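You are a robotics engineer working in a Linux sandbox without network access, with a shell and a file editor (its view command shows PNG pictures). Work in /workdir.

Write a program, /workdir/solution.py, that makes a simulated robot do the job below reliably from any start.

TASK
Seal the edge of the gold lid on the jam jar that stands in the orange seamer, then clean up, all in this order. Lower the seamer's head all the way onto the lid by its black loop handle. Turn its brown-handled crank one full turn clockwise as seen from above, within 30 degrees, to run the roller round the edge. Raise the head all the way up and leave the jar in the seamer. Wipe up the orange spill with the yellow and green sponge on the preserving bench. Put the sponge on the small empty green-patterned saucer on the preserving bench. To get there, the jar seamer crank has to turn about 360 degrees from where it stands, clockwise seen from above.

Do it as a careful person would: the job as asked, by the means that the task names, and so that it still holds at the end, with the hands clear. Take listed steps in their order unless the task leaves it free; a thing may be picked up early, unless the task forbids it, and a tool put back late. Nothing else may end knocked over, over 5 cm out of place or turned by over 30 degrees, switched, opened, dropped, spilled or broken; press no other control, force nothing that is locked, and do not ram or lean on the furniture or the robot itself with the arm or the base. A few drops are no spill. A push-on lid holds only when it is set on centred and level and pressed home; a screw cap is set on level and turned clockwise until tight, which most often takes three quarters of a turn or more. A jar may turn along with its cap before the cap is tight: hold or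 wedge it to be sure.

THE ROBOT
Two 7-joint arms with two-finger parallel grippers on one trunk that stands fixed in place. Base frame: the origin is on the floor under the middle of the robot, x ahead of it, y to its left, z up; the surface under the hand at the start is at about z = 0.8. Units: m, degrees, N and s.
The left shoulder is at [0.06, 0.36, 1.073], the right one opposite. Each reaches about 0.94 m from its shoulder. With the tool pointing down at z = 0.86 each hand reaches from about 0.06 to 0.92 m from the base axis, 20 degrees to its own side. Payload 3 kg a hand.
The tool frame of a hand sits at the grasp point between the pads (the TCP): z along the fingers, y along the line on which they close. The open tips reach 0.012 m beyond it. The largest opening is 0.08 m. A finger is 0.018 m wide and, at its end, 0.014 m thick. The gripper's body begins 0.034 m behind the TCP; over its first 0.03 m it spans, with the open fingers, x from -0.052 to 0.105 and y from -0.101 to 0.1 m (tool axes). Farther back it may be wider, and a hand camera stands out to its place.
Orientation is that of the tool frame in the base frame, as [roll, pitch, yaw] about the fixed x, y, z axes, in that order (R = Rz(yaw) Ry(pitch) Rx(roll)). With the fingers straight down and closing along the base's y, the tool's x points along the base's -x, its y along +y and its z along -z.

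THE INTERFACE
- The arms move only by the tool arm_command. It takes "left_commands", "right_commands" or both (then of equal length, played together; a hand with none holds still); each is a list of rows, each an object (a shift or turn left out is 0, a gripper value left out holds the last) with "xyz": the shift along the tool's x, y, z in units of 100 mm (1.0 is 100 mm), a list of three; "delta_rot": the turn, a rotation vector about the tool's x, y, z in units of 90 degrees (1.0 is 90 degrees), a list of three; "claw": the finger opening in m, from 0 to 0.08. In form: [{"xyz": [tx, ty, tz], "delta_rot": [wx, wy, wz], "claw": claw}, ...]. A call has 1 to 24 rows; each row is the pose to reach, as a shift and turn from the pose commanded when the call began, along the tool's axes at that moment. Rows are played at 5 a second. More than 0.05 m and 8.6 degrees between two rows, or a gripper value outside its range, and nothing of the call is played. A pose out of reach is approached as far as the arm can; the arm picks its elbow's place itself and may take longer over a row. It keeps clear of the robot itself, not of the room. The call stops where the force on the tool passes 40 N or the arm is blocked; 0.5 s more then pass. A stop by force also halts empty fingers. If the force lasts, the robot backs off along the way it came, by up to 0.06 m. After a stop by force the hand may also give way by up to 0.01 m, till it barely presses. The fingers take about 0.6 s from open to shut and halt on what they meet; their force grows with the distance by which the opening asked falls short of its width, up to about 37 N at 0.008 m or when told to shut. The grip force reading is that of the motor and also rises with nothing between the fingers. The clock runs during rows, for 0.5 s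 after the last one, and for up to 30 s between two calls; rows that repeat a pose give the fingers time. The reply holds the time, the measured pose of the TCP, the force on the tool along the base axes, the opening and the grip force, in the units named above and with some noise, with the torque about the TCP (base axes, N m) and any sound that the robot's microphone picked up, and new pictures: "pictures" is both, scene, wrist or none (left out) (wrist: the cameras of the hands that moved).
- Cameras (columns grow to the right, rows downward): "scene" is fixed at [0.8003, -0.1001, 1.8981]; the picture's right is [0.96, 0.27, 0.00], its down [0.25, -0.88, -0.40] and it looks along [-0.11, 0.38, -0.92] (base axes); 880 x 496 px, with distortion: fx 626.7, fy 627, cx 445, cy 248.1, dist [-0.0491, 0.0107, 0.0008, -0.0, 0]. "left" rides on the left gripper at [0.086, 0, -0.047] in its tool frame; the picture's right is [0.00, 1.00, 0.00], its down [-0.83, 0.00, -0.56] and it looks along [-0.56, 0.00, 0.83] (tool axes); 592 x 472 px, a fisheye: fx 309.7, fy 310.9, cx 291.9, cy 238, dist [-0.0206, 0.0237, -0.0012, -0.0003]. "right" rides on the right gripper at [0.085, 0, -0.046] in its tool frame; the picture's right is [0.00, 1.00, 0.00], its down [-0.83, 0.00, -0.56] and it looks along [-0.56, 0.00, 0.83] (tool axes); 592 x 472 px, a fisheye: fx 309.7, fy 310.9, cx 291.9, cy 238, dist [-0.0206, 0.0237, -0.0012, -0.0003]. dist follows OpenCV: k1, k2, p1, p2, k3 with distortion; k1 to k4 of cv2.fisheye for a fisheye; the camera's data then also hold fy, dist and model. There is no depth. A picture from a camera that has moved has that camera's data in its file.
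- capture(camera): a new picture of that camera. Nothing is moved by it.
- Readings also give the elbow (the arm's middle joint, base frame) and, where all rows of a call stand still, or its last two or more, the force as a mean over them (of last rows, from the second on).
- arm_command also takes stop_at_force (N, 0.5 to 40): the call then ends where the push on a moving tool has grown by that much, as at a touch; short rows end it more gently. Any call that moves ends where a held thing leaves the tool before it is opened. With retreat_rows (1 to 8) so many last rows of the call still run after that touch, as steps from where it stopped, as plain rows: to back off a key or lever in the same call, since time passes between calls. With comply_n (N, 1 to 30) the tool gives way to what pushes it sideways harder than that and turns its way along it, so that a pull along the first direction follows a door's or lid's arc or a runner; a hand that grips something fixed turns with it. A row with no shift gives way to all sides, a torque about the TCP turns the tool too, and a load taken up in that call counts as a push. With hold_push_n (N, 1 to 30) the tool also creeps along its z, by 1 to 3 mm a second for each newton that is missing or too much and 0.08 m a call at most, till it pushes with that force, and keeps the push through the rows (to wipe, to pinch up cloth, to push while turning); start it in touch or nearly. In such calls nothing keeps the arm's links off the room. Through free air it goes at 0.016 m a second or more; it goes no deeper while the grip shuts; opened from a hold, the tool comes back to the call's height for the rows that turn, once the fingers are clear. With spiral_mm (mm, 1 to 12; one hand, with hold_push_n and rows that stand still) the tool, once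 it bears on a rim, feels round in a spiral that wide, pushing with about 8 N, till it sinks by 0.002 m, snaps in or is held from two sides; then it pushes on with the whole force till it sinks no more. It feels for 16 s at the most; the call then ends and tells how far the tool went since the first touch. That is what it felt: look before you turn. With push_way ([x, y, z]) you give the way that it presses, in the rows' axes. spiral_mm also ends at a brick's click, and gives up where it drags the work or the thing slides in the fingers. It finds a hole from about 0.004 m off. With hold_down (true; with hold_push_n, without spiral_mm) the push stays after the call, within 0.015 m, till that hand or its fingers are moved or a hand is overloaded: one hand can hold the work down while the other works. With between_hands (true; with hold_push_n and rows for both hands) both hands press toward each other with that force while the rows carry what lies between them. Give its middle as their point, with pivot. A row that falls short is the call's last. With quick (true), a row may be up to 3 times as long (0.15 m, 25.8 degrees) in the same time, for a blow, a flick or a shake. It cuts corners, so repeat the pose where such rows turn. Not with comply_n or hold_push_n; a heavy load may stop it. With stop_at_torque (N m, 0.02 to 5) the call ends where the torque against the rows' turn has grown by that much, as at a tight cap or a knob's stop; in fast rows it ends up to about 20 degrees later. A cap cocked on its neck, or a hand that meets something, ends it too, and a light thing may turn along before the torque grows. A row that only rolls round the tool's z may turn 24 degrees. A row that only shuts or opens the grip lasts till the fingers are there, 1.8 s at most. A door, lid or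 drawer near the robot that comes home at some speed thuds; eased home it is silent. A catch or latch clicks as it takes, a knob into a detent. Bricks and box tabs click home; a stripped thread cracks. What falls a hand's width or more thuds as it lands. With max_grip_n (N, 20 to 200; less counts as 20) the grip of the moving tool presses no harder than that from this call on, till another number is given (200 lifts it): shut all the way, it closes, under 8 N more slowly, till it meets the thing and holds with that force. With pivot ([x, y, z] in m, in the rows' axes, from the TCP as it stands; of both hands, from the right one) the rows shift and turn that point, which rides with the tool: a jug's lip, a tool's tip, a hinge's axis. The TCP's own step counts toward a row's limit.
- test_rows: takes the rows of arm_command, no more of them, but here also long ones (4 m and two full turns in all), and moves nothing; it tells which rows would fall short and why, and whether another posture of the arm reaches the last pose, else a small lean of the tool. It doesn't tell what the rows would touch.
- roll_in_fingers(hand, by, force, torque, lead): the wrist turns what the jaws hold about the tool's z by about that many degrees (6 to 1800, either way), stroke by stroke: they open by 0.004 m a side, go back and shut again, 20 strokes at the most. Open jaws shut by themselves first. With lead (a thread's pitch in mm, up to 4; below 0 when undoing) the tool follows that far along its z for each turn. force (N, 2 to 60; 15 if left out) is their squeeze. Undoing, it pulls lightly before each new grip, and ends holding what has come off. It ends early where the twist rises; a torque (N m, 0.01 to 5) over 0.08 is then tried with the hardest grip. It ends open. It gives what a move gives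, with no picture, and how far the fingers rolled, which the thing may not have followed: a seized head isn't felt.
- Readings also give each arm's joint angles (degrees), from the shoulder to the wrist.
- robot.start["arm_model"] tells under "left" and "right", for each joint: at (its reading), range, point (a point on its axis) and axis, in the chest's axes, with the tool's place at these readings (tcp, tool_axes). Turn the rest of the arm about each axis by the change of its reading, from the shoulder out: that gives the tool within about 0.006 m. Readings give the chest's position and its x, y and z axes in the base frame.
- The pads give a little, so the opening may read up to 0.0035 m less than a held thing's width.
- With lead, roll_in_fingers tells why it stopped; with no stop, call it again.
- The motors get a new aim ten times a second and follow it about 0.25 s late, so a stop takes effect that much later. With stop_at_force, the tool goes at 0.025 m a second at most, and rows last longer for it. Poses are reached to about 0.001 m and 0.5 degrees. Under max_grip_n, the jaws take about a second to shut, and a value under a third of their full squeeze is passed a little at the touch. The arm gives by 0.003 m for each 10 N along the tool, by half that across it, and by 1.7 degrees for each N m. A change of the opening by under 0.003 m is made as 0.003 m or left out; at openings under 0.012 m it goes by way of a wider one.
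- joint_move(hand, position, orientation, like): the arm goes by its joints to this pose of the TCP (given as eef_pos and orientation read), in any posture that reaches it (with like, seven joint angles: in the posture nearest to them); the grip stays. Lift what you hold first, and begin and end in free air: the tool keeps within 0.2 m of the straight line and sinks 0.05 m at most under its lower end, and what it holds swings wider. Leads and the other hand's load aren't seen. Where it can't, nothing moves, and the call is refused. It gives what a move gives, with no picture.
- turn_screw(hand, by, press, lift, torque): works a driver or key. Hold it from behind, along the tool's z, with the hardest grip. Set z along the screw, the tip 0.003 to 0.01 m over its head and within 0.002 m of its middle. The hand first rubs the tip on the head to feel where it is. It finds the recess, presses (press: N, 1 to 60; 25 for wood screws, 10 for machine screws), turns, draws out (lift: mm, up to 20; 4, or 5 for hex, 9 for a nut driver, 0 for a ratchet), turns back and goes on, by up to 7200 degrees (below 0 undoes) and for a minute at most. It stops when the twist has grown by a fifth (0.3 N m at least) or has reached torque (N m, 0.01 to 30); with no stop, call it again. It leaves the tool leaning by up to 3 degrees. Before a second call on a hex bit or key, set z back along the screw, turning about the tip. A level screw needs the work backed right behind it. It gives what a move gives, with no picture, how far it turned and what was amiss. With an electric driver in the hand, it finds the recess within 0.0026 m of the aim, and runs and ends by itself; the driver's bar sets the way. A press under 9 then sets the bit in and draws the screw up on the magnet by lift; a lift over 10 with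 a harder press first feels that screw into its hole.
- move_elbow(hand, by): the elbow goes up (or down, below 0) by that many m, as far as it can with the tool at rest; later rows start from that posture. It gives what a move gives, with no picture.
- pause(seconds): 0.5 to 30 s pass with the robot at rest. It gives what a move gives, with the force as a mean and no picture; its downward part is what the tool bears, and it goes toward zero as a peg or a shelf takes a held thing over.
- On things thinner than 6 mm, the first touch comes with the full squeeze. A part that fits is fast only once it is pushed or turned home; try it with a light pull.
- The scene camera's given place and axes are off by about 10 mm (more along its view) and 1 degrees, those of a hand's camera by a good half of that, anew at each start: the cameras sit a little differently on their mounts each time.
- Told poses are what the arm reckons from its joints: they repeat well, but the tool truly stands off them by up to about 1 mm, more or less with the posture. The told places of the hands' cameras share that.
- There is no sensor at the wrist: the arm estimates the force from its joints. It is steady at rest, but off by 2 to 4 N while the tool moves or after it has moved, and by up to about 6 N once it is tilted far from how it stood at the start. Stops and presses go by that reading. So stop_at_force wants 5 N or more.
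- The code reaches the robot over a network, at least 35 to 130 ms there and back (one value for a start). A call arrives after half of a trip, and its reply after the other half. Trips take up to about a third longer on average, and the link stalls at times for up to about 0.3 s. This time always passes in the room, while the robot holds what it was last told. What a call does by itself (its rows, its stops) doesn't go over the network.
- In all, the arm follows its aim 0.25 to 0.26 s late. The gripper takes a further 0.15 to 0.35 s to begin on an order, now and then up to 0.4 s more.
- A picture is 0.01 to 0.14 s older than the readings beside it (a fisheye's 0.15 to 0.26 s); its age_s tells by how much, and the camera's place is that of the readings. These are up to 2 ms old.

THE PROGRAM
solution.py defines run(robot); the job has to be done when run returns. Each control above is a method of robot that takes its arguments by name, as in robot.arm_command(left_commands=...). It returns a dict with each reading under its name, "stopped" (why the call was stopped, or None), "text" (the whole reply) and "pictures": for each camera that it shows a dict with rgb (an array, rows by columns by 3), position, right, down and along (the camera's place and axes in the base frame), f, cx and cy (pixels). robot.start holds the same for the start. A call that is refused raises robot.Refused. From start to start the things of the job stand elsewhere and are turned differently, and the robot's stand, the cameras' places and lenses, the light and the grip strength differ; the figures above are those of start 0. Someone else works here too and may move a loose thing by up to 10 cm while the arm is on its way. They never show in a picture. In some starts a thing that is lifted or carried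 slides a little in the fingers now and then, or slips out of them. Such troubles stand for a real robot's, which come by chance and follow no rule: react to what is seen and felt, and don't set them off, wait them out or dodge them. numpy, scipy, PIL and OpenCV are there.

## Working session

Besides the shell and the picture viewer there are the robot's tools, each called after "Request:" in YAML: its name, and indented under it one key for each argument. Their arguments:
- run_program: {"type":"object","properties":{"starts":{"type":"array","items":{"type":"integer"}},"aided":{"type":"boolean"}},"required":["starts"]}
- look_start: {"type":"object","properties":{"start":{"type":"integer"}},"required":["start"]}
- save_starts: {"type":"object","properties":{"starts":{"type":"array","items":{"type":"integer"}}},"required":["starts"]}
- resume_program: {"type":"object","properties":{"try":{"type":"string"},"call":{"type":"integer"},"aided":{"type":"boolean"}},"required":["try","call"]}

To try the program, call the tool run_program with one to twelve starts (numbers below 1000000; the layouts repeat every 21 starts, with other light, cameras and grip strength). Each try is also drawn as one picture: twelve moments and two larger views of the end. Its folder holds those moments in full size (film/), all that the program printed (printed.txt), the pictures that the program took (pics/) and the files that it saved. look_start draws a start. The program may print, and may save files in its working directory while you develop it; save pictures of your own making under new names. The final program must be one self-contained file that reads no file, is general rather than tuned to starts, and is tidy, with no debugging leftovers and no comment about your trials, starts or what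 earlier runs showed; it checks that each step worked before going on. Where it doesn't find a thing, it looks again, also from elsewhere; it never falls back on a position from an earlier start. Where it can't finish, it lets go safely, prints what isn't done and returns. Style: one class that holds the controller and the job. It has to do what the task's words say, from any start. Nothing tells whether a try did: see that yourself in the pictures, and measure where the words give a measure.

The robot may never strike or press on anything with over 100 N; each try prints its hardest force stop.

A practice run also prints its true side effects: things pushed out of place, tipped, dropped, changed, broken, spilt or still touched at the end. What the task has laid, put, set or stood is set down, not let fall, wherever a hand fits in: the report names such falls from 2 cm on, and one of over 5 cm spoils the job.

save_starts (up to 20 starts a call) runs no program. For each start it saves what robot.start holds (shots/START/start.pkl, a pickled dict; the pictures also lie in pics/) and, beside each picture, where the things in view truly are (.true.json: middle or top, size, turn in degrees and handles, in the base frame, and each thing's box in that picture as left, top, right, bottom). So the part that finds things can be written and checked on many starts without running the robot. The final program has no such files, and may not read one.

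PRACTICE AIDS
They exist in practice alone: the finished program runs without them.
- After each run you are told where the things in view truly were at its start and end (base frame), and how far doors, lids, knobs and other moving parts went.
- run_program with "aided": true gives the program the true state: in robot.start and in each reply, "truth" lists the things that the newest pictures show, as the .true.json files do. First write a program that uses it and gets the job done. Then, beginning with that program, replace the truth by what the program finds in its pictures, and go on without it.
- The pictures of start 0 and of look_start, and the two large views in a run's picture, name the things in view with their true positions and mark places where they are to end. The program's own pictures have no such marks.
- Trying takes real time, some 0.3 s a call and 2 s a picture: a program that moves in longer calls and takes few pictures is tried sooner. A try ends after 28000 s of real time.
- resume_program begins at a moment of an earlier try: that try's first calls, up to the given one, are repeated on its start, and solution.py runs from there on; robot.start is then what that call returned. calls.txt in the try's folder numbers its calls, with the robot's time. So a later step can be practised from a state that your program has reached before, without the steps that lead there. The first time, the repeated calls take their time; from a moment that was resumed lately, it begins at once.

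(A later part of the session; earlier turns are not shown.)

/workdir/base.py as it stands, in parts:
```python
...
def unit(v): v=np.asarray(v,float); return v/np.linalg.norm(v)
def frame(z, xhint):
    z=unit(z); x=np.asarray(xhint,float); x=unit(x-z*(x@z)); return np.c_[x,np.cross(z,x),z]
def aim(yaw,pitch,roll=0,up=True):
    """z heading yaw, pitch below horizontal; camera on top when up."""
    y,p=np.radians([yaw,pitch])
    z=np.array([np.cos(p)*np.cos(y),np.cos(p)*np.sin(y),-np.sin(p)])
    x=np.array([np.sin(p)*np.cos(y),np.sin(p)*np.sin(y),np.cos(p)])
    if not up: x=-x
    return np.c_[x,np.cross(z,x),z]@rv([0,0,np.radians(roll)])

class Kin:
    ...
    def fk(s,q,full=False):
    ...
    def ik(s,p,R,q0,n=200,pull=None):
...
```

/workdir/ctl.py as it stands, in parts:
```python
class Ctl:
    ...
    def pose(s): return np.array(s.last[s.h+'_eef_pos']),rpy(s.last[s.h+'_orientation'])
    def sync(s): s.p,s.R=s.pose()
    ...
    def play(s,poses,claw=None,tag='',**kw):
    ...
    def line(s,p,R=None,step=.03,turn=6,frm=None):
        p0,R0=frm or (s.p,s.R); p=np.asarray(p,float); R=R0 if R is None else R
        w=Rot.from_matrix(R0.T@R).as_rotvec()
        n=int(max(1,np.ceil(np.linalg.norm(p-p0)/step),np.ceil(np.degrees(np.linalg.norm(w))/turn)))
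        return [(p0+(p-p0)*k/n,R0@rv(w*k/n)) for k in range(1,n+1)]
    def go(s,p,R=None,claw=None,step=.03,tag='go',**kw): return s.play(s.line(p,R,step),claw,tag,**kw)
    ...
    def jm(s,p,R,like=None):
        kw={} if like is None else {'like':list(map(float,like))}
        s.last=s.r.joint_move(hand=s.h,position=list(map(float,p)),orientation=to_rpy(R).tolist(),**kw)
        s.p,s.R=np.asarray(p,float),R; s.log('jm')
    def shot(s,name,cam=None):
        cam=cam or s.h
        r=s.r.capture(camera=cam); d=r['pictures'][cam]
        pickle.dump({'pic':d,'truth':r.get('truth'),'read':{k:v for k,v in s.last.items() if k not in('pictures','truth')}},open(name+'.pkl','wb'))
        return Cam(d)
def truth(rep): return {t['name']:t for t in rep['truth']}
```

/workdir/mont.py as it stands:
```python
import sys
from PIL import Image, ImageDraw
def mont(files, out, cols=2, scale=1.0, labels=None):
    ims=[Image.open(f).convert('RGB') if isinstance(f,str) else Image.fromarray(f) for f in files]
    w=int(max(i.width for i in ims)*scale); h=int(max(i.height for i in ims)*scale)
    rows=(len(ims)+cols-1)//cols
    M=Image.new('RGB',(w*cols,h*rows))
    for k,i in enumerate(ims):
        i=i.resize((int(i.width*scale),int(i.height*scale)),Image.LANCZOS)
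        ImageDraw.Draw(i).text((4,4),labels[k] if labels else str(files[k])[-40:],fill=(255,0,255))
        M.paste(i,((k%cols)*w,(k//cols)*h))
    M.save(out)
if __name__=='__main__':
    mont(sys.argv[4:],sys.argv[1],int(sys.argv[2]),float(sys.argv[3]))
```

```bash
cd /workdir; cat >> ctl.py <<'EOF'
def down(phi,lean=None):
    R=frame([0,0,-1],[np.cos(np.radians(phi)),np.sin(np.radians(phi)),0])
    return R
def free(c,p,R=None,**kw):
    poses=c.line(p,R); ok=c.play(poses+poses[-1:],**kw); assert ok; c.sync()
def reset_posture(c):
    q0=c.q(); p,R=c.pose()
    az=np.arctan2(p[1]-.36,p[0]-.06)
    best=None
    for q7 in (-180,-90,0,90):
        seed=np.radians([-np.degrees(az),20,0,100,0,60,q7]); 
        q,e,a=c.kin.ik(p,R,seed,150,pull=seed)
        if e<.002 and a<.5:
            cost=abs(q[2])+abs(q[4])
            if best is None or cost<best[0]: best=(cost,q)
    q=best[1]
    dev=max(np.linalg.norm(c.kin.fk(q0+(q-q0)*t)[0]-p) for t in np.linspace(0,1,11))
    print('reset',np.degrees(q0).round(),np.degrees(q).round(),'dev',dev)
    c.jm(p,R,np.degrees(q)); c.sync()
EOF
cat > e5.py <<'EOF'
def run(robot):
    r=Ctl(robot,'right'); r.go([.40,-.33,1.3]); r.shot('r1')
    c=Ctl(robot); T=truth(robot.start)
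    P=np.array(T['jar seamer crank']['pivot']); P[2]=0
    pickle.dump({'pic':robot.start['pictures']['left'],'truth':robot.start['truth'],'read':{k:v for k,v in robot.start.items() if k not in('pictures','truth')}},open('v0.pkl','wb'))
    RL=aim(-35,25,-90); g=P+[.025,.071,1.037]
    free(c,P+[-.3,.08,1.2],down(90)); c.shot('v1')
    free(c,P+[-.3,0,1.2],aim(0,60)); c.shot('v2')
    free(c,P+[-.2,.05,1.17],aim(-8,33)); c.shot('v3')
    free(c,P+[-.17,.14,1.15],aim(-10,35,-80),claw=.045)
    free(c,g-.10*RL[:,2],RL); c.shot('v4')
    free(c,P+[-.22,.16,1.15],aim(-10,45,-85),claw=.08)
    free(c,P+[-.28,.16,1.10],down(90)); reset_posture(c); c.shot('s1')
    free(c,P+[-.27,-.04,1.05],down(135)); c.shot('s2'); c.shot('s2s','scene')
    T.update(truth(c.last)); sp=T['sponge']; C=np.array(sp['corners'])[:,:2]; m=C.mean(0)
    e=[C[1]-C[0],C[2]-C[1]]; L=unit(max(e,key=np.linalg.norm)); phi=np.degrees(np.arctan2(L[1],L[0]))%180
    if phi<70: phi+=180
    free(c,[*m,.97],down(phi)); c.shot('s3')
    jar=P[:2]+[-.28,.15]; N=np.array([-L[1],L[0]]); N*=-np.sign((jar-m)@N)
    if abs((jar-m)@L)<.07 and abs((jar-m)@N)<.15:
        ph=np.degrees(np.arctan2(N[1],N[0]))%360
        if ph>290: ph-=360
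        free(c,c.p,down((ph+phi)/2)); free(c,c.p,down(ph),claw=.035)
        a=m+.008*N
        free(c,[*a,.86]); c.shot('d0')
        c.go([*a,.825],stop_at_force=5,step=.005); c.shot('d1')
        c.go([*(a+.06*N),c.p[2]],step=.01,hold_push_n=4); c.shot('d2'); print(truth(c.last)['sponge'],m,N)
        c.sync(); free(c,c.p+[0,0,.12]); c.shot('d3'); print(truth(c.last)['sponge'])
EOF
cat base.py ctl.py e5.py > solution.py
```

```text
(no output)
```

Request:
run_program:
  starts: [13,9]
  aided: true

```text
start 13: the program ran to its end; ended at 43 s after 30 calls; force stops 0; side effects: spare sponge was laid on the spill, not wiped over it; picture: runs/008_start13/film.png
truly, at the start (base frame, m): jar seamer head middle [0.89, 0.247, 1.027], slid to 0.04 (shut 0.0, open 0.106); jar seamer crank middle [0.797, 0.233, 1.099], turned to 0.0 degrees (shut 0.0, open 360.0); sponge middle [0.606, 0.288, 0.816]; saucer middle [0.571, 0.024, 0.809], turned -175.0 degrees; fruit dryer dial middle [0.671, -0.4, 1.078], turned to 0.0 degrees (shut 0.0, open 180.0)
truly, at the end (base frame, m): jar seamer head middle [0.89, 0.247, 1.027], slid to 0.04 (shut 0.0, open 0.106); jar seamer crank middle [0.797, 0.233, 1.099], turned to 0.0 degrees (shut 0.0, open 360.0); sponge middle [0.608, 0.274, 0.816]; saucer middle [0.571, 0.024, 0.809], turned -175.0 degrees; open apricot jam jar middle [0.58, 0.39, 0.853], turned -90.0 degrees; canning lid middle [0.86, 0.24, 0.93], turned 0.0 degrees; open apricot jam jar middle [0.86, 0.24, 0.873], turned 0.0 degrees; canning lid middle [0.8, -0.02, 0.803], turned 0.0 degrees; fruit dryer dial middle [0.671, -0.4, 1.078], turned to 0.0 degrees (shut 0.0, open 180.0); canning lid middle [0.55, -0.13, 0.803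], turned -90.0 degrees; open apricot jam jar middle [0.9, -0.03, 0.853], turned 0.0 degrees; tomato press crank middle [0.86, 0.534, 0.963], turned to -0.0 degrees (shut 0.0, open 360.0); tomato middle [0.59, 0.627, 0.827], turned 0.0 degrees
truly, parts that move: jar seamer head slides from 0 (shut) to 106 (open) mm: 40 at the start, 40 to 40 on the way, 40 at the end; jar seamer crank turns from 0 (shut) to 360 (open) degrees: 0 at the start, 0 to 0 on the way, 0 at the end; fruit dryer dial turns from 0 (shut) to 180 (open) degrees: 0 at the start, 0 to 0 on the way, 0 at the end; tomato press crank turns from 0 (shut) to 360 (open) degrees: -0 at the start, -0 to -0 on the way, -0 at the end
1.5, 1.1] T [0.13, 0.11, 0.27] w 0.08 g 0.1 q [44, -17, -48, 138, -3, 10, -110] [0.04, 0.0]  []
 t 23.6 p [0.5795, 0.3996, 1.1014] err [-0.5 -0.4  1.4] F [-0.4, -0.6, 0.4] T [0.11, -0.04, 0.16] w 0.08 g 0.1 q [35, -8, -38, 121, -5, 65, -91] [0.04, 0.0]  []
reset [ 35.  -7. -38. 121.  -5.  65. -91.] [ -4.  -6.  -0. 121.   0.  65. -95.] dev 0.0040636647276393
jm t 25.6 p [0.5794, 0.3998, 1.1008] err [-0.1  0.2 -0.6] F [-0.9, -1.5, 0.4] T [0.1, -0.09, -0.02] w 0.08 g 0.1 q [-4, -6, -1, 121, 0, 65, -95] [0.04, 0.0]  []
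 t 28.2 p [0.5895, 0.1995, 1.0505] err [-0.5 -0.5  0.5] F [-1.4, -1.1, 0.1] T [0.06, 0.04, 0.17] w 0.08 g 0.0 q [6, 2, 11, 119, 0, 59, -28] [0.04, 0.0]  []
 t 31.1 p [0.6073, 0.2888, 0.9705] err [1.3 0.8 0.5] F [-0.6, -2.5, 0.6] T [0.31, -0.04, 0.12] w 0.08 g 0.0 q [3, 8, 5, 125, -1, 48, 17] [0.04, 0.0]  []
 t 33.6 p [0.607, 0.2883, 0.9706] err [-0.3 -0.5  0.1] F [-1.7, -1.5, -1.9] T [0.03, -0.21, 0.05] w 0.08 g 0.1 q [6, 8, 2, 125, 0, 48, 61] [0.04, 0.0]  []
 t 36.0 p [0.6069, 0.2887, 0.9706] err [-0.1  0.4  0. ] F [-0.7, -2.4, -0.5] T [0.19, -0.02, -0.06] w 0.0347 g 0.1 q [8, 8, -1, 125, 0, 48, 106] [0.04, 0.0]  []
 t 37.7 p [0.6079, 0.2798, 0.8598] err [ 0.7 -0.3 -0.2] F [0.1, -0.2, -0.7] T [-0.07, -0.03, 0.01] w 0.0347 g 0.1 q [9, 20, -1, 127, 1, 33, 106] [0.04, 0.0]  []
go t 39.5 p [0.6076, 0.2799, 0.8438] err [ 0.4 -0.2 18.8] F [0.3, -1.6, 0.6] T [0.16, 0.2, 0.05] w 0.0347 g 0.0 q [9, 22, -1, 127, 1, 31, 106] [0.04, 0.0] STOP stopped in row 5 (left hand): the force on the tool changed by as much as was asked; the commanded pose now lies on the row's line, as far along as the tool got ["stopped in row 5 (left hand): the force on the tool changed by as much as was asked; the commanded pose now lies on the row's line, as far along as the tool got"]
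go t 41.4 p [0.6154, 0.2194, 0.8441] err [-0.4 -1.3  0.3] F [0.4, -0.3, 3.7] T [0.02, 0.02, 0.01] w 0.0347 g 0.1 q [14, 24, 0, 122, 0, 33, 113] [0.04, 0.0]  []
{'name': 'sponge', 'centre': [0.612, 0.243, 0.832], 'corners': [[0.655, 0.269, 0.845], [0.563, 0.257, 0.846], [0.568, 0.216, 0.819], [0.662, 0.229, 0.819]], 'top_z': 0.866} [0.606 0.288] [ 0.14453369 -0.98949988]
 t 43.2 p [0.6147, 0.2205, 0.9629] err [-0.7  1.1 -1.2] F [0.0, -0.4, -0.5] T [0.15, -0.13, -0.02] w 0.0347 g 0.1 q [15, 12, -1, 121, 0, 48, 112] [0.04, 0.0]  []
{'name': 'sponge', 'centre': [0.608, 0.274, 0.816], 'corners': [[0.648, 0.31, 0.803], [0.559, 0.297, 0.803], [0.568, 0.238, 0.829], [0.657, 0.251, 0.829]], 'top_z': 0.832}

start 9: the program ran to its end; ended at 49 s after 30 calls; force stops 0; side effects: seamer head is still touched; spare sponge was laid on the spill, not wiped over it; picture: runs/008_start9/film.png
truly, at the start (base frame, m): jar seamer head middle [0.89, 0.297, 1.027], slid to 0.04 (shut 0.0, open 0.106); jar seamer crank middle [0.797, 0.283, 1.099], turned to 0.0 degrees (shut 0.0, open 360.0); sponge middle [0.698, 0.379, 0.816]; saucer middle [0.547, 0.074, 0.809], turned -171.0 degrees
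truly, at the end (base frame, m): jar seamer head middle [0.89, 0.297, 1.029], slid to 0.0384 (shut 0.0, open 0.106); jar seamer crank middle [0.799, 0.273, 1.101], turned to -8.8 degrees (shut 0.0, open 360.0); sponge middle [0.695, 0.381, 0.816]; saucer middle [0.547, 0.074, 0.809], turned -171.0 degrees; canning lid middle [0.869, 0.288, 0.93], turned 9.0 degrees; open apricot jam jar middle [0.863, 0.285, 0.873], turned 9.0 degrees; open apricot jam jar middle [0.58, 0.44, 0.853], turned -90.0 degrees; tomato press crank middle [0.86, 0.584, 0.963], turned to -0.0 degrees (shut 0.0, open 360.0); canning lid middle [0.8, 0.03, 0.803], turned 0.0 degrees; fruit dryer dial middle [0.671, -0.35, 1.078], turned to 0.0 degrees (shut 0.0, open 180.0); open apricot jam jar middle [0.9, 0.02, 0.853], turned 0.0 degrees; tomato middle [0.59, 0.677, 0.827], turned 0.0 degrees; enamel jug middle [0.843, 0.73, 0.863], turned 150.0 degrees
truly, parts that move: jar seamer head slides from 0 (shut) to 106 (open) mm: 40 at the start, 38.4 to 40 on the way, 38.4 at the end; jar seamer crank turns from 0 (shut) to 360 (open) degrees: 0 at the start, -8.8 to 0 on the way, -8.8 at the end; fruit dryer dial turns from 0 (shut) to 180 (open) degrees: 0 at the start, 0 to 0 on the way, 0 at the end; tomato press crank turns from 0 (shut) to 360 (open) degrees: -0 at the start, -0 to -0 on the way, -0 at the end
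 []
 t 23.0 p [0.5795, 0.4501, 1.1007] err [-0.5  0.1  0.7] F [-0.4, 1.4, 0.1] T [-0.09, -0.07, 0.08] w 0.0802 g 0.1 q [27, -6, -36, 120, -4, 65, -97] [0.04, 0.0]  []
reset [ 27.  -6. -36. 120.  -4.  65. -97.] [ -10.   -5.   -0.  120.   -0.   65. -100.] dev 0.0027788755585331495
jm t 24.9 p [0.5792, 0.4506, 1.101] err [-0.3  0.5  0.3] F [-0.2, 0.7, -1.1] T [-0.03, -0.06, -0.04] w 0.0802 g 0.0 q [-9, -5, -1, 120, 0, 65, -100] [0.04, 0.0]  []
 t 27.3 p [0.5903, 0.2489, 1.05] err [ 0.3 -1.1  0. ] F [-0.1, 0.4, 0.5] T [0.08, 0.08, 0.1] w 0.0802 g 0.1 q [1, 0, 11, 122, 0, 58, -33] [0.04, 0.0]  []
 t 31.4 p [0.6973, 0.3793, 0.9689] err [-0.7  0.3 -1.1] F [-0.9, 1.5, -0.3] T [-0.21, -0.09, 0.16] w 0.0802 g 0.1 q [-1, 21, -1, 105, 1, 53, 43] [0.04, 0.0]  []
 t 36.9 p [0.6977, 0.3797, 0.9695] err [0.4 0.4 0.6] F [1.4, 0.5, 0.0] T [-0.12, 0.13, 0.05] w 0.0802 g 0.1 q [-17, 22, 17, 105, -8, 54, -86] [0.04, 0.0]  []
 t 42.2 p [0.6973, 0.3796, 0.9691] err [-0.4 -0.1 -0.4] F [-0.3, 1.8, 0.2] T [-0.32, -0.11, -0.01] w 0.0353 g 0.0 q [-46, 32, 51, 104, -28, 59, -209] [0.04, 0.0]  []
 t 43.8 p [0.7043, 0.373, 0.8597] err [ 0.6 -0.4 -0.3] F [-0.2, 1.1, 1.0] T [0.06, -0.13, -0.1] w 0.0353 g 0.1 q [-40, 42, 43, 104, -37, 49, -204] [0.04, 0.0]  []
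go t 45.6 p [0.7054, 0.3735, 0.8442] err [ 1.7  0.1 19.2] F [0.5, 1.0, 1.5] T [0.09, 0.05, 0.01] w 0.0353 g 0.4 q [-39, 44, 42, 103, -38, 48, -203] [0.04, 0.0] STOP stopped in row 6 (left hand): the force on the tool changed by as much as was asked; the commanded pose now lies on the row's line, as far along as the tool got ["stopped in row 6 (left hand): the force on the tool changed by as much as was asked; the commanded pose now lies on the row's line, as far along as the tool got"]
go t 47.4 p [0.7439, 0.3307, 0.8426] err [-2.6 -0.6 -1.6] F [-2.9, 0.2, 2.3] T [-0.35, -0.49, -0.36] w 0.0353 g 0.1 q [-31, 49, 41, 94, -38, 52, -202] [0.04, 0.0]  []
{'name': 'sponge', 'centre': [0.695, 0.382, 0.818], 'corners': [[0.705, 0.435, 0.83], [0.642, 0.371, 0.83], [0.685, 0.328, 0.805], [0.748, 0.392, 0.805]], 'top_z': 0.834} [0.698 0.379] [ 0.71265246 -0.70151726]
 t 49.0 p [0.746, 0.3267, 0.963] err [ 2.1 -4.   0.4] F [-2.2, -3.5, 0.3] T [0.14, -0.17, -0.51] w 0.0353 g 0.0 q [-34, 40, 46, 91, -32, 63, -205] [0.0384, -8.8]  ['the left wrist leant on something, up to 7 N']
{'name': 'sponge', 'centre': [0.695, 0.381, 0.816], 'corners': [[0.705, 0.434, 0.803], [0.642, 0.37, 0.803], [0.685, 0.328, 0.829], [0.748, 0.392, 0.803]], 'top_z': 0.832}
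```

```bash
cd /workdir; D=$(ls -d runs/*_start13 | tail -1); sed 's/T \[[^]]*\] //' $D/printed.txt | cut -c1-220; python3 mont.py v/a.png 4 0.8 $(ls $D/pics/*left.png)
```

```text
go t 2.8 p [0.3994, -0.3296, 1.3001] err [-0.6  0.4  0.1] F [-1.0, 1.2, -0.6] w 0.08 g 0.0 q [20, -37, -10, 119, -6, 98, 12] [0.04, 0.0]  ["right joints allow a turn about the tool's z of: [220.0, -320.0]"]
 t 7.0 p [0.5605, 0.32, 1.1994] err [ 0.5  0.  -0.6] F [-0.6, 0.0, 0.6] w 0.08 g 0.1 q [18, -11, -12, 112, -2, 79, -84] [0.04, 0.0]  []
 t 11.1 p [0.5594, 0.2401, 1.2008] err [-0.6  0.1  0.8] F [-1.2, 0.2, 1.2] w 0.08 g 0.0 q [30, -24, -14, 134, -21, 42, -151] [0.04, 0.0]  []
 t 13.1 p [0.6599, 0.2899, 1.17] err [-0.1 -0.1  0. ] F [-1.3, -2.6, 0.3] w 0.08 g 0.1 q [28, -8, -26, 137, -29, -7, -157] [0.04, 0.0]  []
 t 16.8 p [0.69, 0.3798, 1.1497] err [ 0.  -0.2 -0.3] F [-2.2, -2.0, 1.8] w 0.045 g 0.0 q [78, -13, -76, 133, 15, -5, -130] [0.04, 0.0]  []
 t 18.7 p [0.8116, 0.3632, 1.0795] err [0.8 0.2 0.2] F [-2.3, -0.9, -0.7] w 0.045 g 0.1 q [117, -53, -106, 109, 2, 2, -150] [0.04, 0.0]  []
 t 21.2 p [0.6394, 0.4, 1.149] err [-0.6  0.  -1. ] F [-0.9, -1.5, 1.1] w 0.08 g 0.1 q [44, -17, -48, 138, -3, 10, -110] [0.04, 0.0]  []
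 t 23.6 p [0.5795, 0.3996, 1.1014] err [-0.5 -0.4  1.4] F [-0.4, -0.6, 0.4] w 0.08 g 0.1 q [35, -8, -38, 121, -5, 65, -91] [0.04, 0.0]  []
reset [ 35.  -7. -38. 121.  -5.  65. -91.] [ -4.  -6.  -0. 121.   0.  65. -95.] dev 0.0040636647276393
jm t 25.6 p [0.5794, 0.3998, 1.1008] err [-0.1  0.2 -0.6] F [-0.9, -1.5, 0.4] w 0.08 g 0.1 q [-4, -6, -1, 121, 0, 65, -95] [0.04, 0.0]  []
 t 28.2 p [0.5895, 0.1995, 1.0505] err [-0.5 -0.5  0.5] F [-1.4, -1.1, 0.1] w 0.08 g 0.0 q [6, 2, 11, 119, 0, 59, -28] [0.04, 0.0]  []
 t 31.1 p [0.6073, 0.2888, 0.9705] err [1.3 0.8 0.5] F [-0.6, -2.5, 0.6] w 0.08 g 0.0 q [3, 8, 5, 125, -1, 48, 17] [0.04, 0.0]  []
 t 33.6 p [0.607, 0.2883, 0.9706] err [-0.3 -0.5  0.1] F [-1.7, -1.5, -1.9] w 0.08 g 0.1 q [6, 8, 2, 125, 0, 48, 61] [0.04, 0.0]  []
 t 36.0 p [0.6069, 0.2887, 0.9706] err [-0.1  0.4  0. ] F [-0.7, -2.4, -0.5] w 0.0347 g 0.1 q [8, 8, -1, 125, 0, 48, 106] [0.04, 0.0]  []
 t 37.7 p [0.6079, 0.2798, 0.8598] err [ 0.7 -0.3 -0.2] F [0.1, -0.2, -0.7] w 0.0347 g 0.1 q [9, 20, -1, 127, 1, 33, 106] [0.04, 0.0]  []
go t 39.5 p [0.6076, 0.2799, 0.8438] err [ 0.4 -0.2 18.8] F [0.3, -1.6, 0.6] w 0.0347 g 0.0 q [9, 22, -1, 127, 1, 31, 106] [0.04, 0.0] STOP stopped in row 5 (left hand): the force on the tool changed by as much as was as
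go t 41.4 p [0.6154, 0.2194, 0.8441] err [-0.4 -1.3  0.3] F [0.4, -0.3, 3.7] w 0.0347 g 0.1 q [14, 24, 0, 122, 0, 33, 113] [0.04, 0.0]  []
{'name': 'sponge', 'centre': [0.612, 0.243, 0.832], 'corners': [[0.655, 0.269, 0.845], [0.563, 0.257, 0.846], [0.568, 0.216, 0.819], [0.662, 0.229, 0.819]], 'top_z': 0.866} [0.606 0.288] [ 0.14453369 -0.98949988]
 t 43.2 p [0.6147, 0.2205, 0.9629] err [-0.7  1.1 -1.2] F [0.0, -0.4, -0.5] w 0.0347 g 0.1 q [15, 12, -1, 121, 0, 48, 112] [0.04, 0.0]  []
{'name': 'sponge', 'centre': [0.608, 0.274, 0.816], 'corners': [[0.648, 0.31, 0.803], [0.559, 0.297, 0.803], [0.568, 0.238, 0.829], [0.657, 0.251, 0.829]], 'top_z': 0.832}
```

View /workdir/v/a.png

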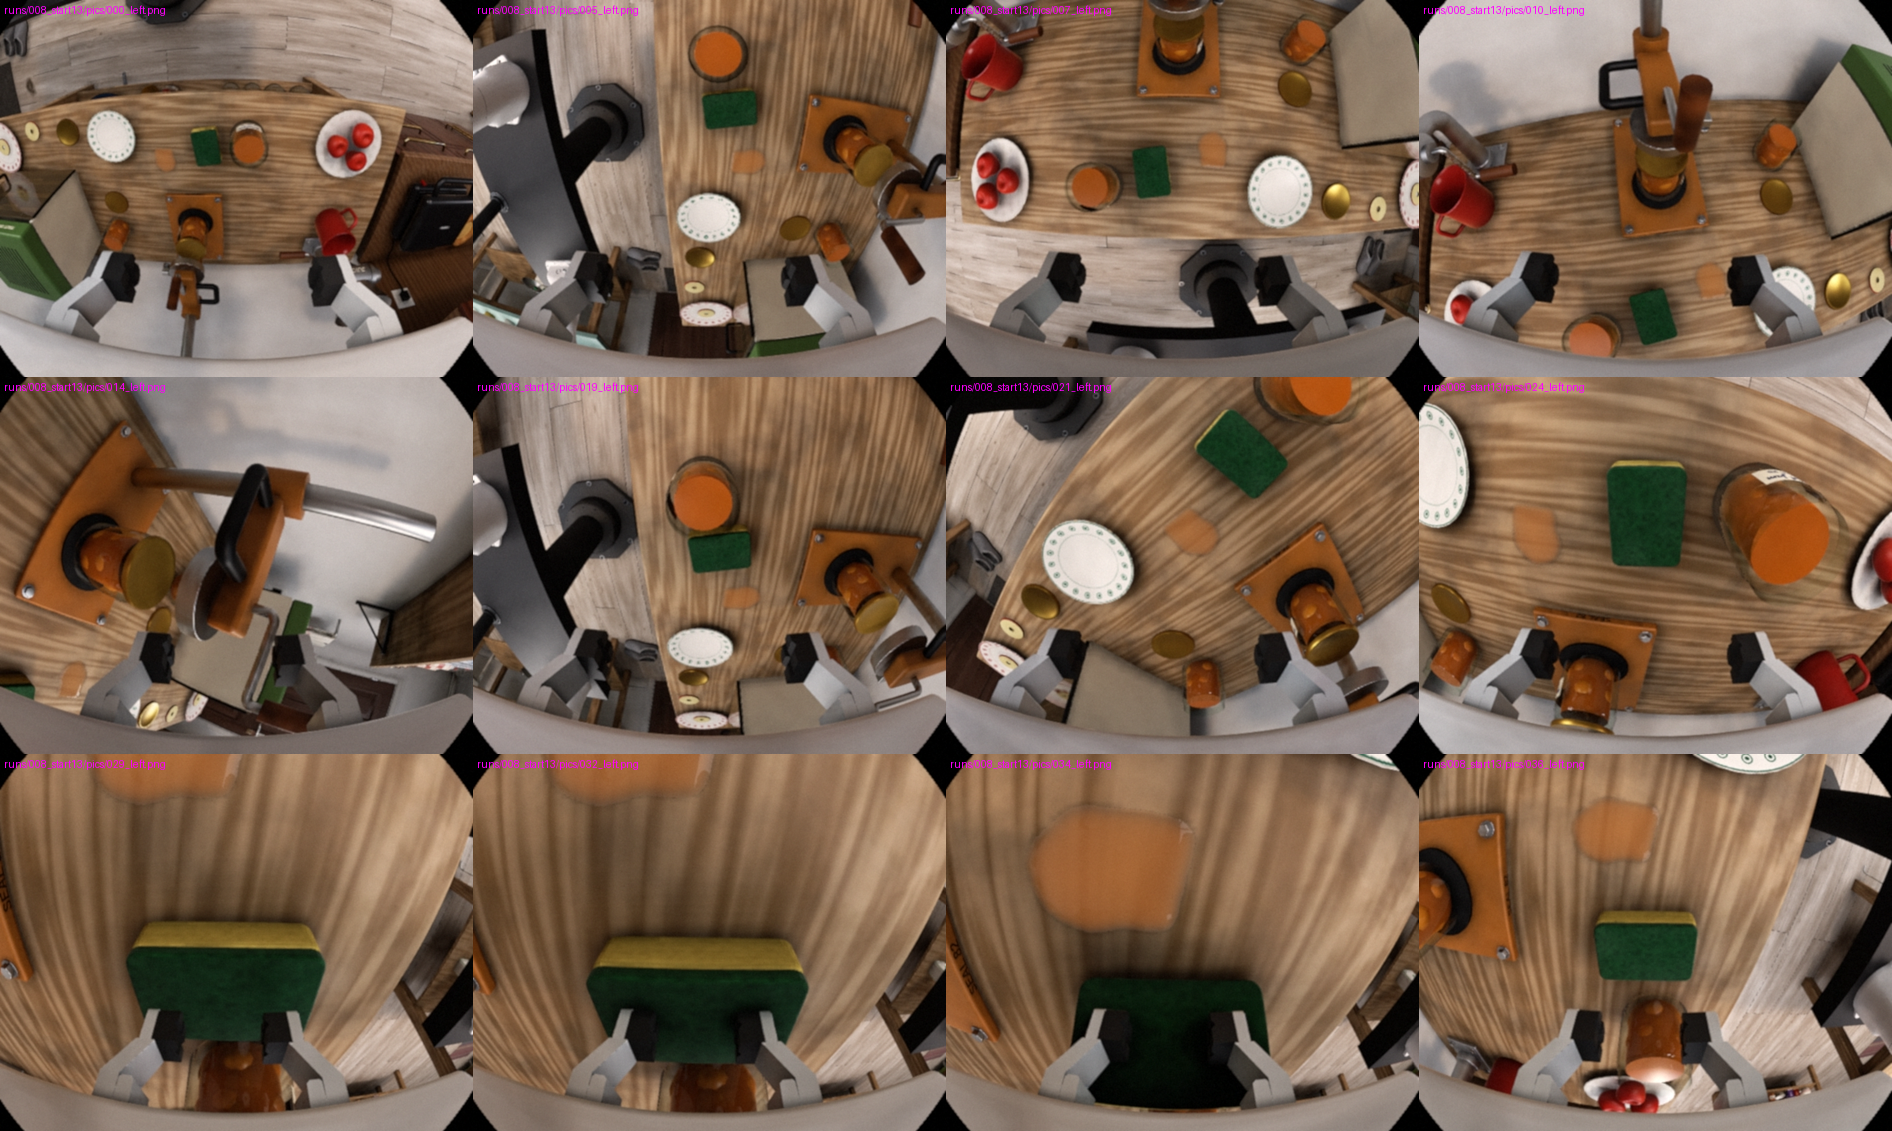

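```bash
cd /workdir && ls && cat base.py ctl.py && cat e5.py
```

```text
base.py
crop.py
ctl.py
e1.py
e2.py
e3.py
e4.py
e5.py
k1.py
k2.py
k3.py
mont.py
ov.py
pics
runs
shots
solution.py
start0
tab.py
tab2.py
v
import numpy as np, cv2, pickle
from scipy.spatial.transform import Rotation as Rot

def rpy(o): return Rot.from_euler('xyz', o, degrees=True).as_matrix()
def to_rpy(R): return Rot.from_matrix(R).as_euler('xyz', degrees=True)
def rv(v): return Rot.from_rotvec(v).as_matrix()
def unit(v): v=np.asarray(v,float); return v/np.linalg.norm(v)
def frame(z, xhint):
    z=unit(z); x=np.asarray(xhint,float); x=unit(x-z*(x@z)); return np.c_[x,np.cross(z,x),z]
def aim(yaw,pitch,roll=0,up=True):
    """z heading yaw, pitch below horizontal; camera on top when up."""
    y,p=np.radians([yaw,pitch])
    z=np.array([np.cos(p)*np.cos(y),np.cos(p)*np.sin(y),-np.sin(p)])
    x=np.array([np.sin(p)*np.cos(y),np.sin(p)*np.sin(y),np.cos(p)])
    if not up: x=-x
    return np.c_[x,np.cross(z,x),z]@rv([0,0,np.radians(roll)])

class Kin:
    def __init__(s,start,hand):
        m=start['arm_model'][hand]
        s.at=np.radians(m['at']); s.lim=np.radians(m['range']); s.P=np.array(m['point'])+start['chest position']
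        s.A=np.array([unit(a) for a in m['axis']]); s.tcp=np.array(m['tcp'])+start['chest position']
        s.R=Rot.from_matrix(np.array(m['tool_axes']).T).as_matrix()
    def fk(s,q,full=False):
        R=np.eye(3); t=np.zeros(3); Ps=[];As=[]
        for i in range(7):
            p=R@s.P[i]+t; a=R@s.A[i]; Ps.append(p);As.append(a)
            Q=rv(a*(q[i]-s.at[i])); R=Q@R; t=Q@(t-p)+p
        p=R@s.tcp+t
        if full:
            J=np.array([np.r_[np.cross(a,p-c),a] for a,c in zip(As,Ps)]).T
            return p,R@s.R,J,Ps
        return p,R@s.R
    def ik(s,p,R,q0,n=200,pull=None):
        q=np.array(q0,float)
        for k in range(n):
            pp,RR,J,_=s.fk(q,True)
            e=np.r_[p-pp,0.3*Rot.from_matrix(R@RR.T).as_rotvec()]
            J=J*np.r_[1,1,1,.3,.3,.3][:,None]
            Ji=J.T@np.linalg.inv(J@J.T+2e-4*np.eye(6))
            dq=Ji@e
            if pull is not None and k<n-60: dq+=0.2*(np.eye(7)-Ji@J)@(pull-q)
            dq*=min(1,0.2/max(np.abs(dq).max(),1e-9))
            q=np.clip(q+dq,s.lim[:,0],s.lim[:,1])
            if np.abs(dq).max()<1e-5: break
        pp,RR=s.fk(q)
        return q,np.linalg.norm(p-pp),np.degrees(np.linalg.norm(Rot.from_matrix(R@RR.T).as_rotvec()))

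class Cam:
    def __init__(s,d):
        s.rgb=d.get('rgb'); s.pos=np.array(d['position'],float)
        s.R=Rot.from_matrix(np.c_[d['right'],d['down'],d['along']]).as_matrix()
        s.K=np.array([[d['f'],0,d['cx']],[0,d.get('fy',d['f']),d['cy']],[0,0,1.]]); s.D=np.array(d['dist'],float); s.fish=d['model']=='fisheye'
    def project(s,P):
        P=np.asarray(P,float); c=(P.reshape(-1,3)-s.pos)@s.R
        if s.fish:
            r=np.hypot(c[:,0],c[:,1])+1e-12; th=np.arctan2(r,c[:,2]); t2=th*th; k=s.D
            u=c[:,:2]*(th*(1+t2*(k[0]+t2*(k[1]+t2*(k[2]+t2*k[3]))))/r)[:,None]
            uv=u*[s.K[0,0],s.K[1,1]]+s.K[:2,2]
        else:
            uv=cv2.projectPoints(c,np.zeros(3),np.zeros(3),s.K,s.D)[0].reshape(-1,2)
        return uv.reshape(P.shape[:-1]+(2,))
    def rays(s,uv):
        uv=np.asarray(uv,float); u=uv.reshape(-1,2)
        if s.fish:
            m=(u-s.K[:2,2])/[s.K[0,0],s.K[1,1]]; rd=np.hypot(*m.T)+1e-12; th=rd.copy(); k=s.D
            for _ in range(10):
                t2=th*th; th=rd/(1+t2*(k[0]+t2*(k[1]+t2*(k[2]+t2*k[3]))))
            c=np.c_[m*(np.sin(th)/rd)[:,None],np.cos(th)]
        else:
            m=cv2.undistortPoints(u.reshape(-1,1,2),s.K,s.D).reshape(-1,2); c=np.c_[m,np.ones(len(m))]; c/=np.linalg.norm(c,axis=1)[:,None]
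        return (c@s.R.T).reshape(uv.shape[:-1]+(3,))
    def on_plane(s,uv,z):
        r=s.rays(uv); return s.pos+r*((z-s.pos[2])/r[...,2])[...,None]
def triangulate(obs):
    A=np.zeros((3,3));b=np.zeros(3)
    for c,uv in obs:
        r=c.rays(uv); M=np.eye(3)-np.outer(r,r); A+=M;b+=M@c.pos
    return np.linalg.solve(A,b)
class Ctl:
    def __init__(s,robot,hand='left'):
        s.r=robot; s.h=hand; s.last=robot.start; s.kin=Kin(robot.start,hand) if 'arm_model' in robot.start else None; s.sync()
    def pose(s): return np.array(s.last[s.h+'_eef_pos']),rpy(s.last[s.h+'_orientation'])
    def sync(s): s.p,s.R=s.pose()
    def q(s): return np.radians(s.last[s.h+'_joint angles'])
    def log(s,tag):
        l=s.last;h=s.h
        print(tag,'t',l['t'],'p',l[h+'_eef_pos'],'err',np.round((s.pose()[0]-s.p)*1000,1),'F',l[h+'_ft_force'],'T',l[h+'_torque'],'w',l[h+'_width'],'g',l[h+'_grasp_force'],'q',np.round(l[h+'_joint angles']).astype(int).tolist(),[t['now'] for t in l.get('truth',[]) if 'seamer' in t['name']],'STOP '+str(l['stopped']) if l['stopped'] else '', [x for x in l['text'].split('\n') if not x.startswith(('left_','right_','chest','t:','left joints allow'))])
    def rows(s,poses,claw=None):
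        out=[]
        for p,R in poses:
            r={'xyz':(s.R.T@(p-s.p)*10).tolist(),'delta_rot':(Rot.from_matrix(s.R.T@R).as_rotvec(degrees=True)/90).tolist()}
            if claw is not None: r['claw']=claw
            out.append(r)
        return out
    def play(s,poses,claw=None,tag='',**kw):
        for i in range(0,len(poses),24):
            part=poses[i:i+24]
            s.last=s.r.arm_command(**{s.h+'_commands':s.rows(part,claw)},**kw)
            s.p,s.R=part[-1]
            s.log(tag)
            if s.last['stopped']:
                s.sync(); return False
        return True
    def line(s,p,R=None,step=.03,turn=6,frm=None):
        p0,R0=frm or (s.p,s.R); p=np.asarray(p,float); R=R0 if R is None else R
        w=Rot.from_matrix(R0.T@R).as_rotvec()
        n=int(max(1,np.ceil(np.linalg.norm(p-p0)/step),np.ceil(np.degrees(np.linalg.norm(w))/turn)))
        return [(p0+(p-p0)*k/n,R0@rv(w*k/n)) for k in range(1,n+1)]
    def go(s,p,R=None,claw=None,step=.03,tag='go',**kw): return s.play(s.line(p,R,step),claw,tag,**kw)
    def grip(s,w,**kw): return s.play([(s.p,s.R)]*3,w,'grip',**kw)
    def jm(s,p,R,like=None):
        kw={} if like is None else {'like':list(map(float,like))}
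        s.last=s.r.joint_move(hand=s.h,position=list(map(float,p)),orientation=to_rpy(R).tolist(),**kw)
        s.p,s.R=np.asarray(p,float),R; s.log('jm')
    def shot(s,name,cam=None):
        cam=cam or s.h
        r=s.r.capture(camera=cam); d=r['pictures'][cam]
        pickle.dump({'pic':d,'truth':r.get('truth'),'read':{k:v for k,v in s.last.items() if k not in('pictures','truth')}},open(name+'.pkl','wb'))
        return Cam(d)
def truth(rep): return {t['name']:t for t in rep['truth']}
def down(phi,lean=None):
    R=frame([0,0,-1],[np.cos(np.radians(phi)),np.sin(np.radians(phi)),0])
    return R
def free(c,p,R=None,**kw):
    poses=c.line(p,R); ok=c.play(poses+poses[-1:],**kw); assert ok; c.sync()
def reset_posture(c):
    q0=c.q(); p,R=c.pose()
    az=np.arctan2(p[1]-.36,p[0]-.06)
    best=None
    for q7 in (-180,-90,0,90):
        seed=np.radians([-np.degrees(az),20,0,100,0,60,q7]); 
        q,e,a=c.kin.ik(p,R,seed,150,pull=seed)
        if e<.002 and a<.5:
            cost=abs(q[2])+abs(q[4])
            if best is None or cost<best[0]: best=(cost,q)
    q=best[1]
    dev=max(np.linalg.norm(c.kin.fk(q0+(q-q0)*t)[0]-p) for t in np.linspace(0,1,11))
    print('reset',np.degrees(q0).round(),np.degrees(q).round(),'dev',dev)
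    c.jm(p,R,np.degrees(q)); c.sync()
def run(robot):
    r=Ctl(robot,'right'); r.go([.40,-.33,1.3]); r.shot('r1')
    c=Ctl(robot); T=truth(robot.start)
    P=np.array(T['jar seamer crank']['pivot']); P[2]=0
    pickle.dump({'pic':robot.start['pictures']['left'],'truth':robot.start['truth'],'read':{k:v for k,v in robot.start.items() if k not in('pictures','truth')}},open('v0.pkl','wb'))
    RL=aim(-35,25,-90); g=P+[.025,.071,1.037]
    free(c,P+[-.3,.08,1.2],down(90)); c.shot('v1')
    free(c,P+[-.3,0,1.2],aim(0,60)); c.shot('v2')
    free(c,P+[-.2,.05,1.17],aim(-8,33)); c.shot('v3')
    free(c,P+[-.17,.14,1.15],aim(-10,35,-80),claw=.045)
    free(c,g-.10*RL[:,2],RL); c.shot('v4')
    free(c,P+[-.22,.16,1.15],aim(-10,45,-85),claw=.08)
    free(c,P+[-.28,.16,1.10],down(90)); reset_posture(c); c.shot('s1')
    free(c,P+[-.27,-.04,1.05],down(135)); c.shot('s2'); c.shot('s2s','scene')
    T.update(truth(c.last)); sp=T['sponge']; C=np.array(sp['corners'])[:,:2]; m=C.mean(0)
    e=[C[1]-C[0],C[2]-C[1]]; L=unit(max(e,key=np.linalg.norm)); phi=np.degrees(np.arctan2(L[1],L[0]))%180
    if phi<70: phi+=180
    free(c,[*m,.97],down(phi)); c.shot('s3')
    jar=P[:2]+[-.28,.15]; N=np.array([-L[1],L[0]]); N*=-np.sign((jar-m)@N)
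    if abs((jar-m)@L)<.07 and abs((jar-m)@N)<.15:
        ph=np.degrees(np.arctan2(N[1],N[0]))%360
        if ph>290: ph-=360
        free(c,c.p,down((ph+phi)/2)); free(c,c.p,down(ph),claw=.035)
        a=m+.008*N
        free(c,[*a,.86]); c.shot('d0')
        c.go([*a,.825],stop_at_force=5,step=.005); c.shot('d1')
        c.go([*(a+.06*N),c.p[2]],step=.01,hold_push_n=4); c.shot('d2'); print(truth(c.last)['sponge'],m,N)
        c.sync(); free(c,c.p+[0,0,.12]); c.shot('d3'); print(truth(c.last)['sponge'])
```

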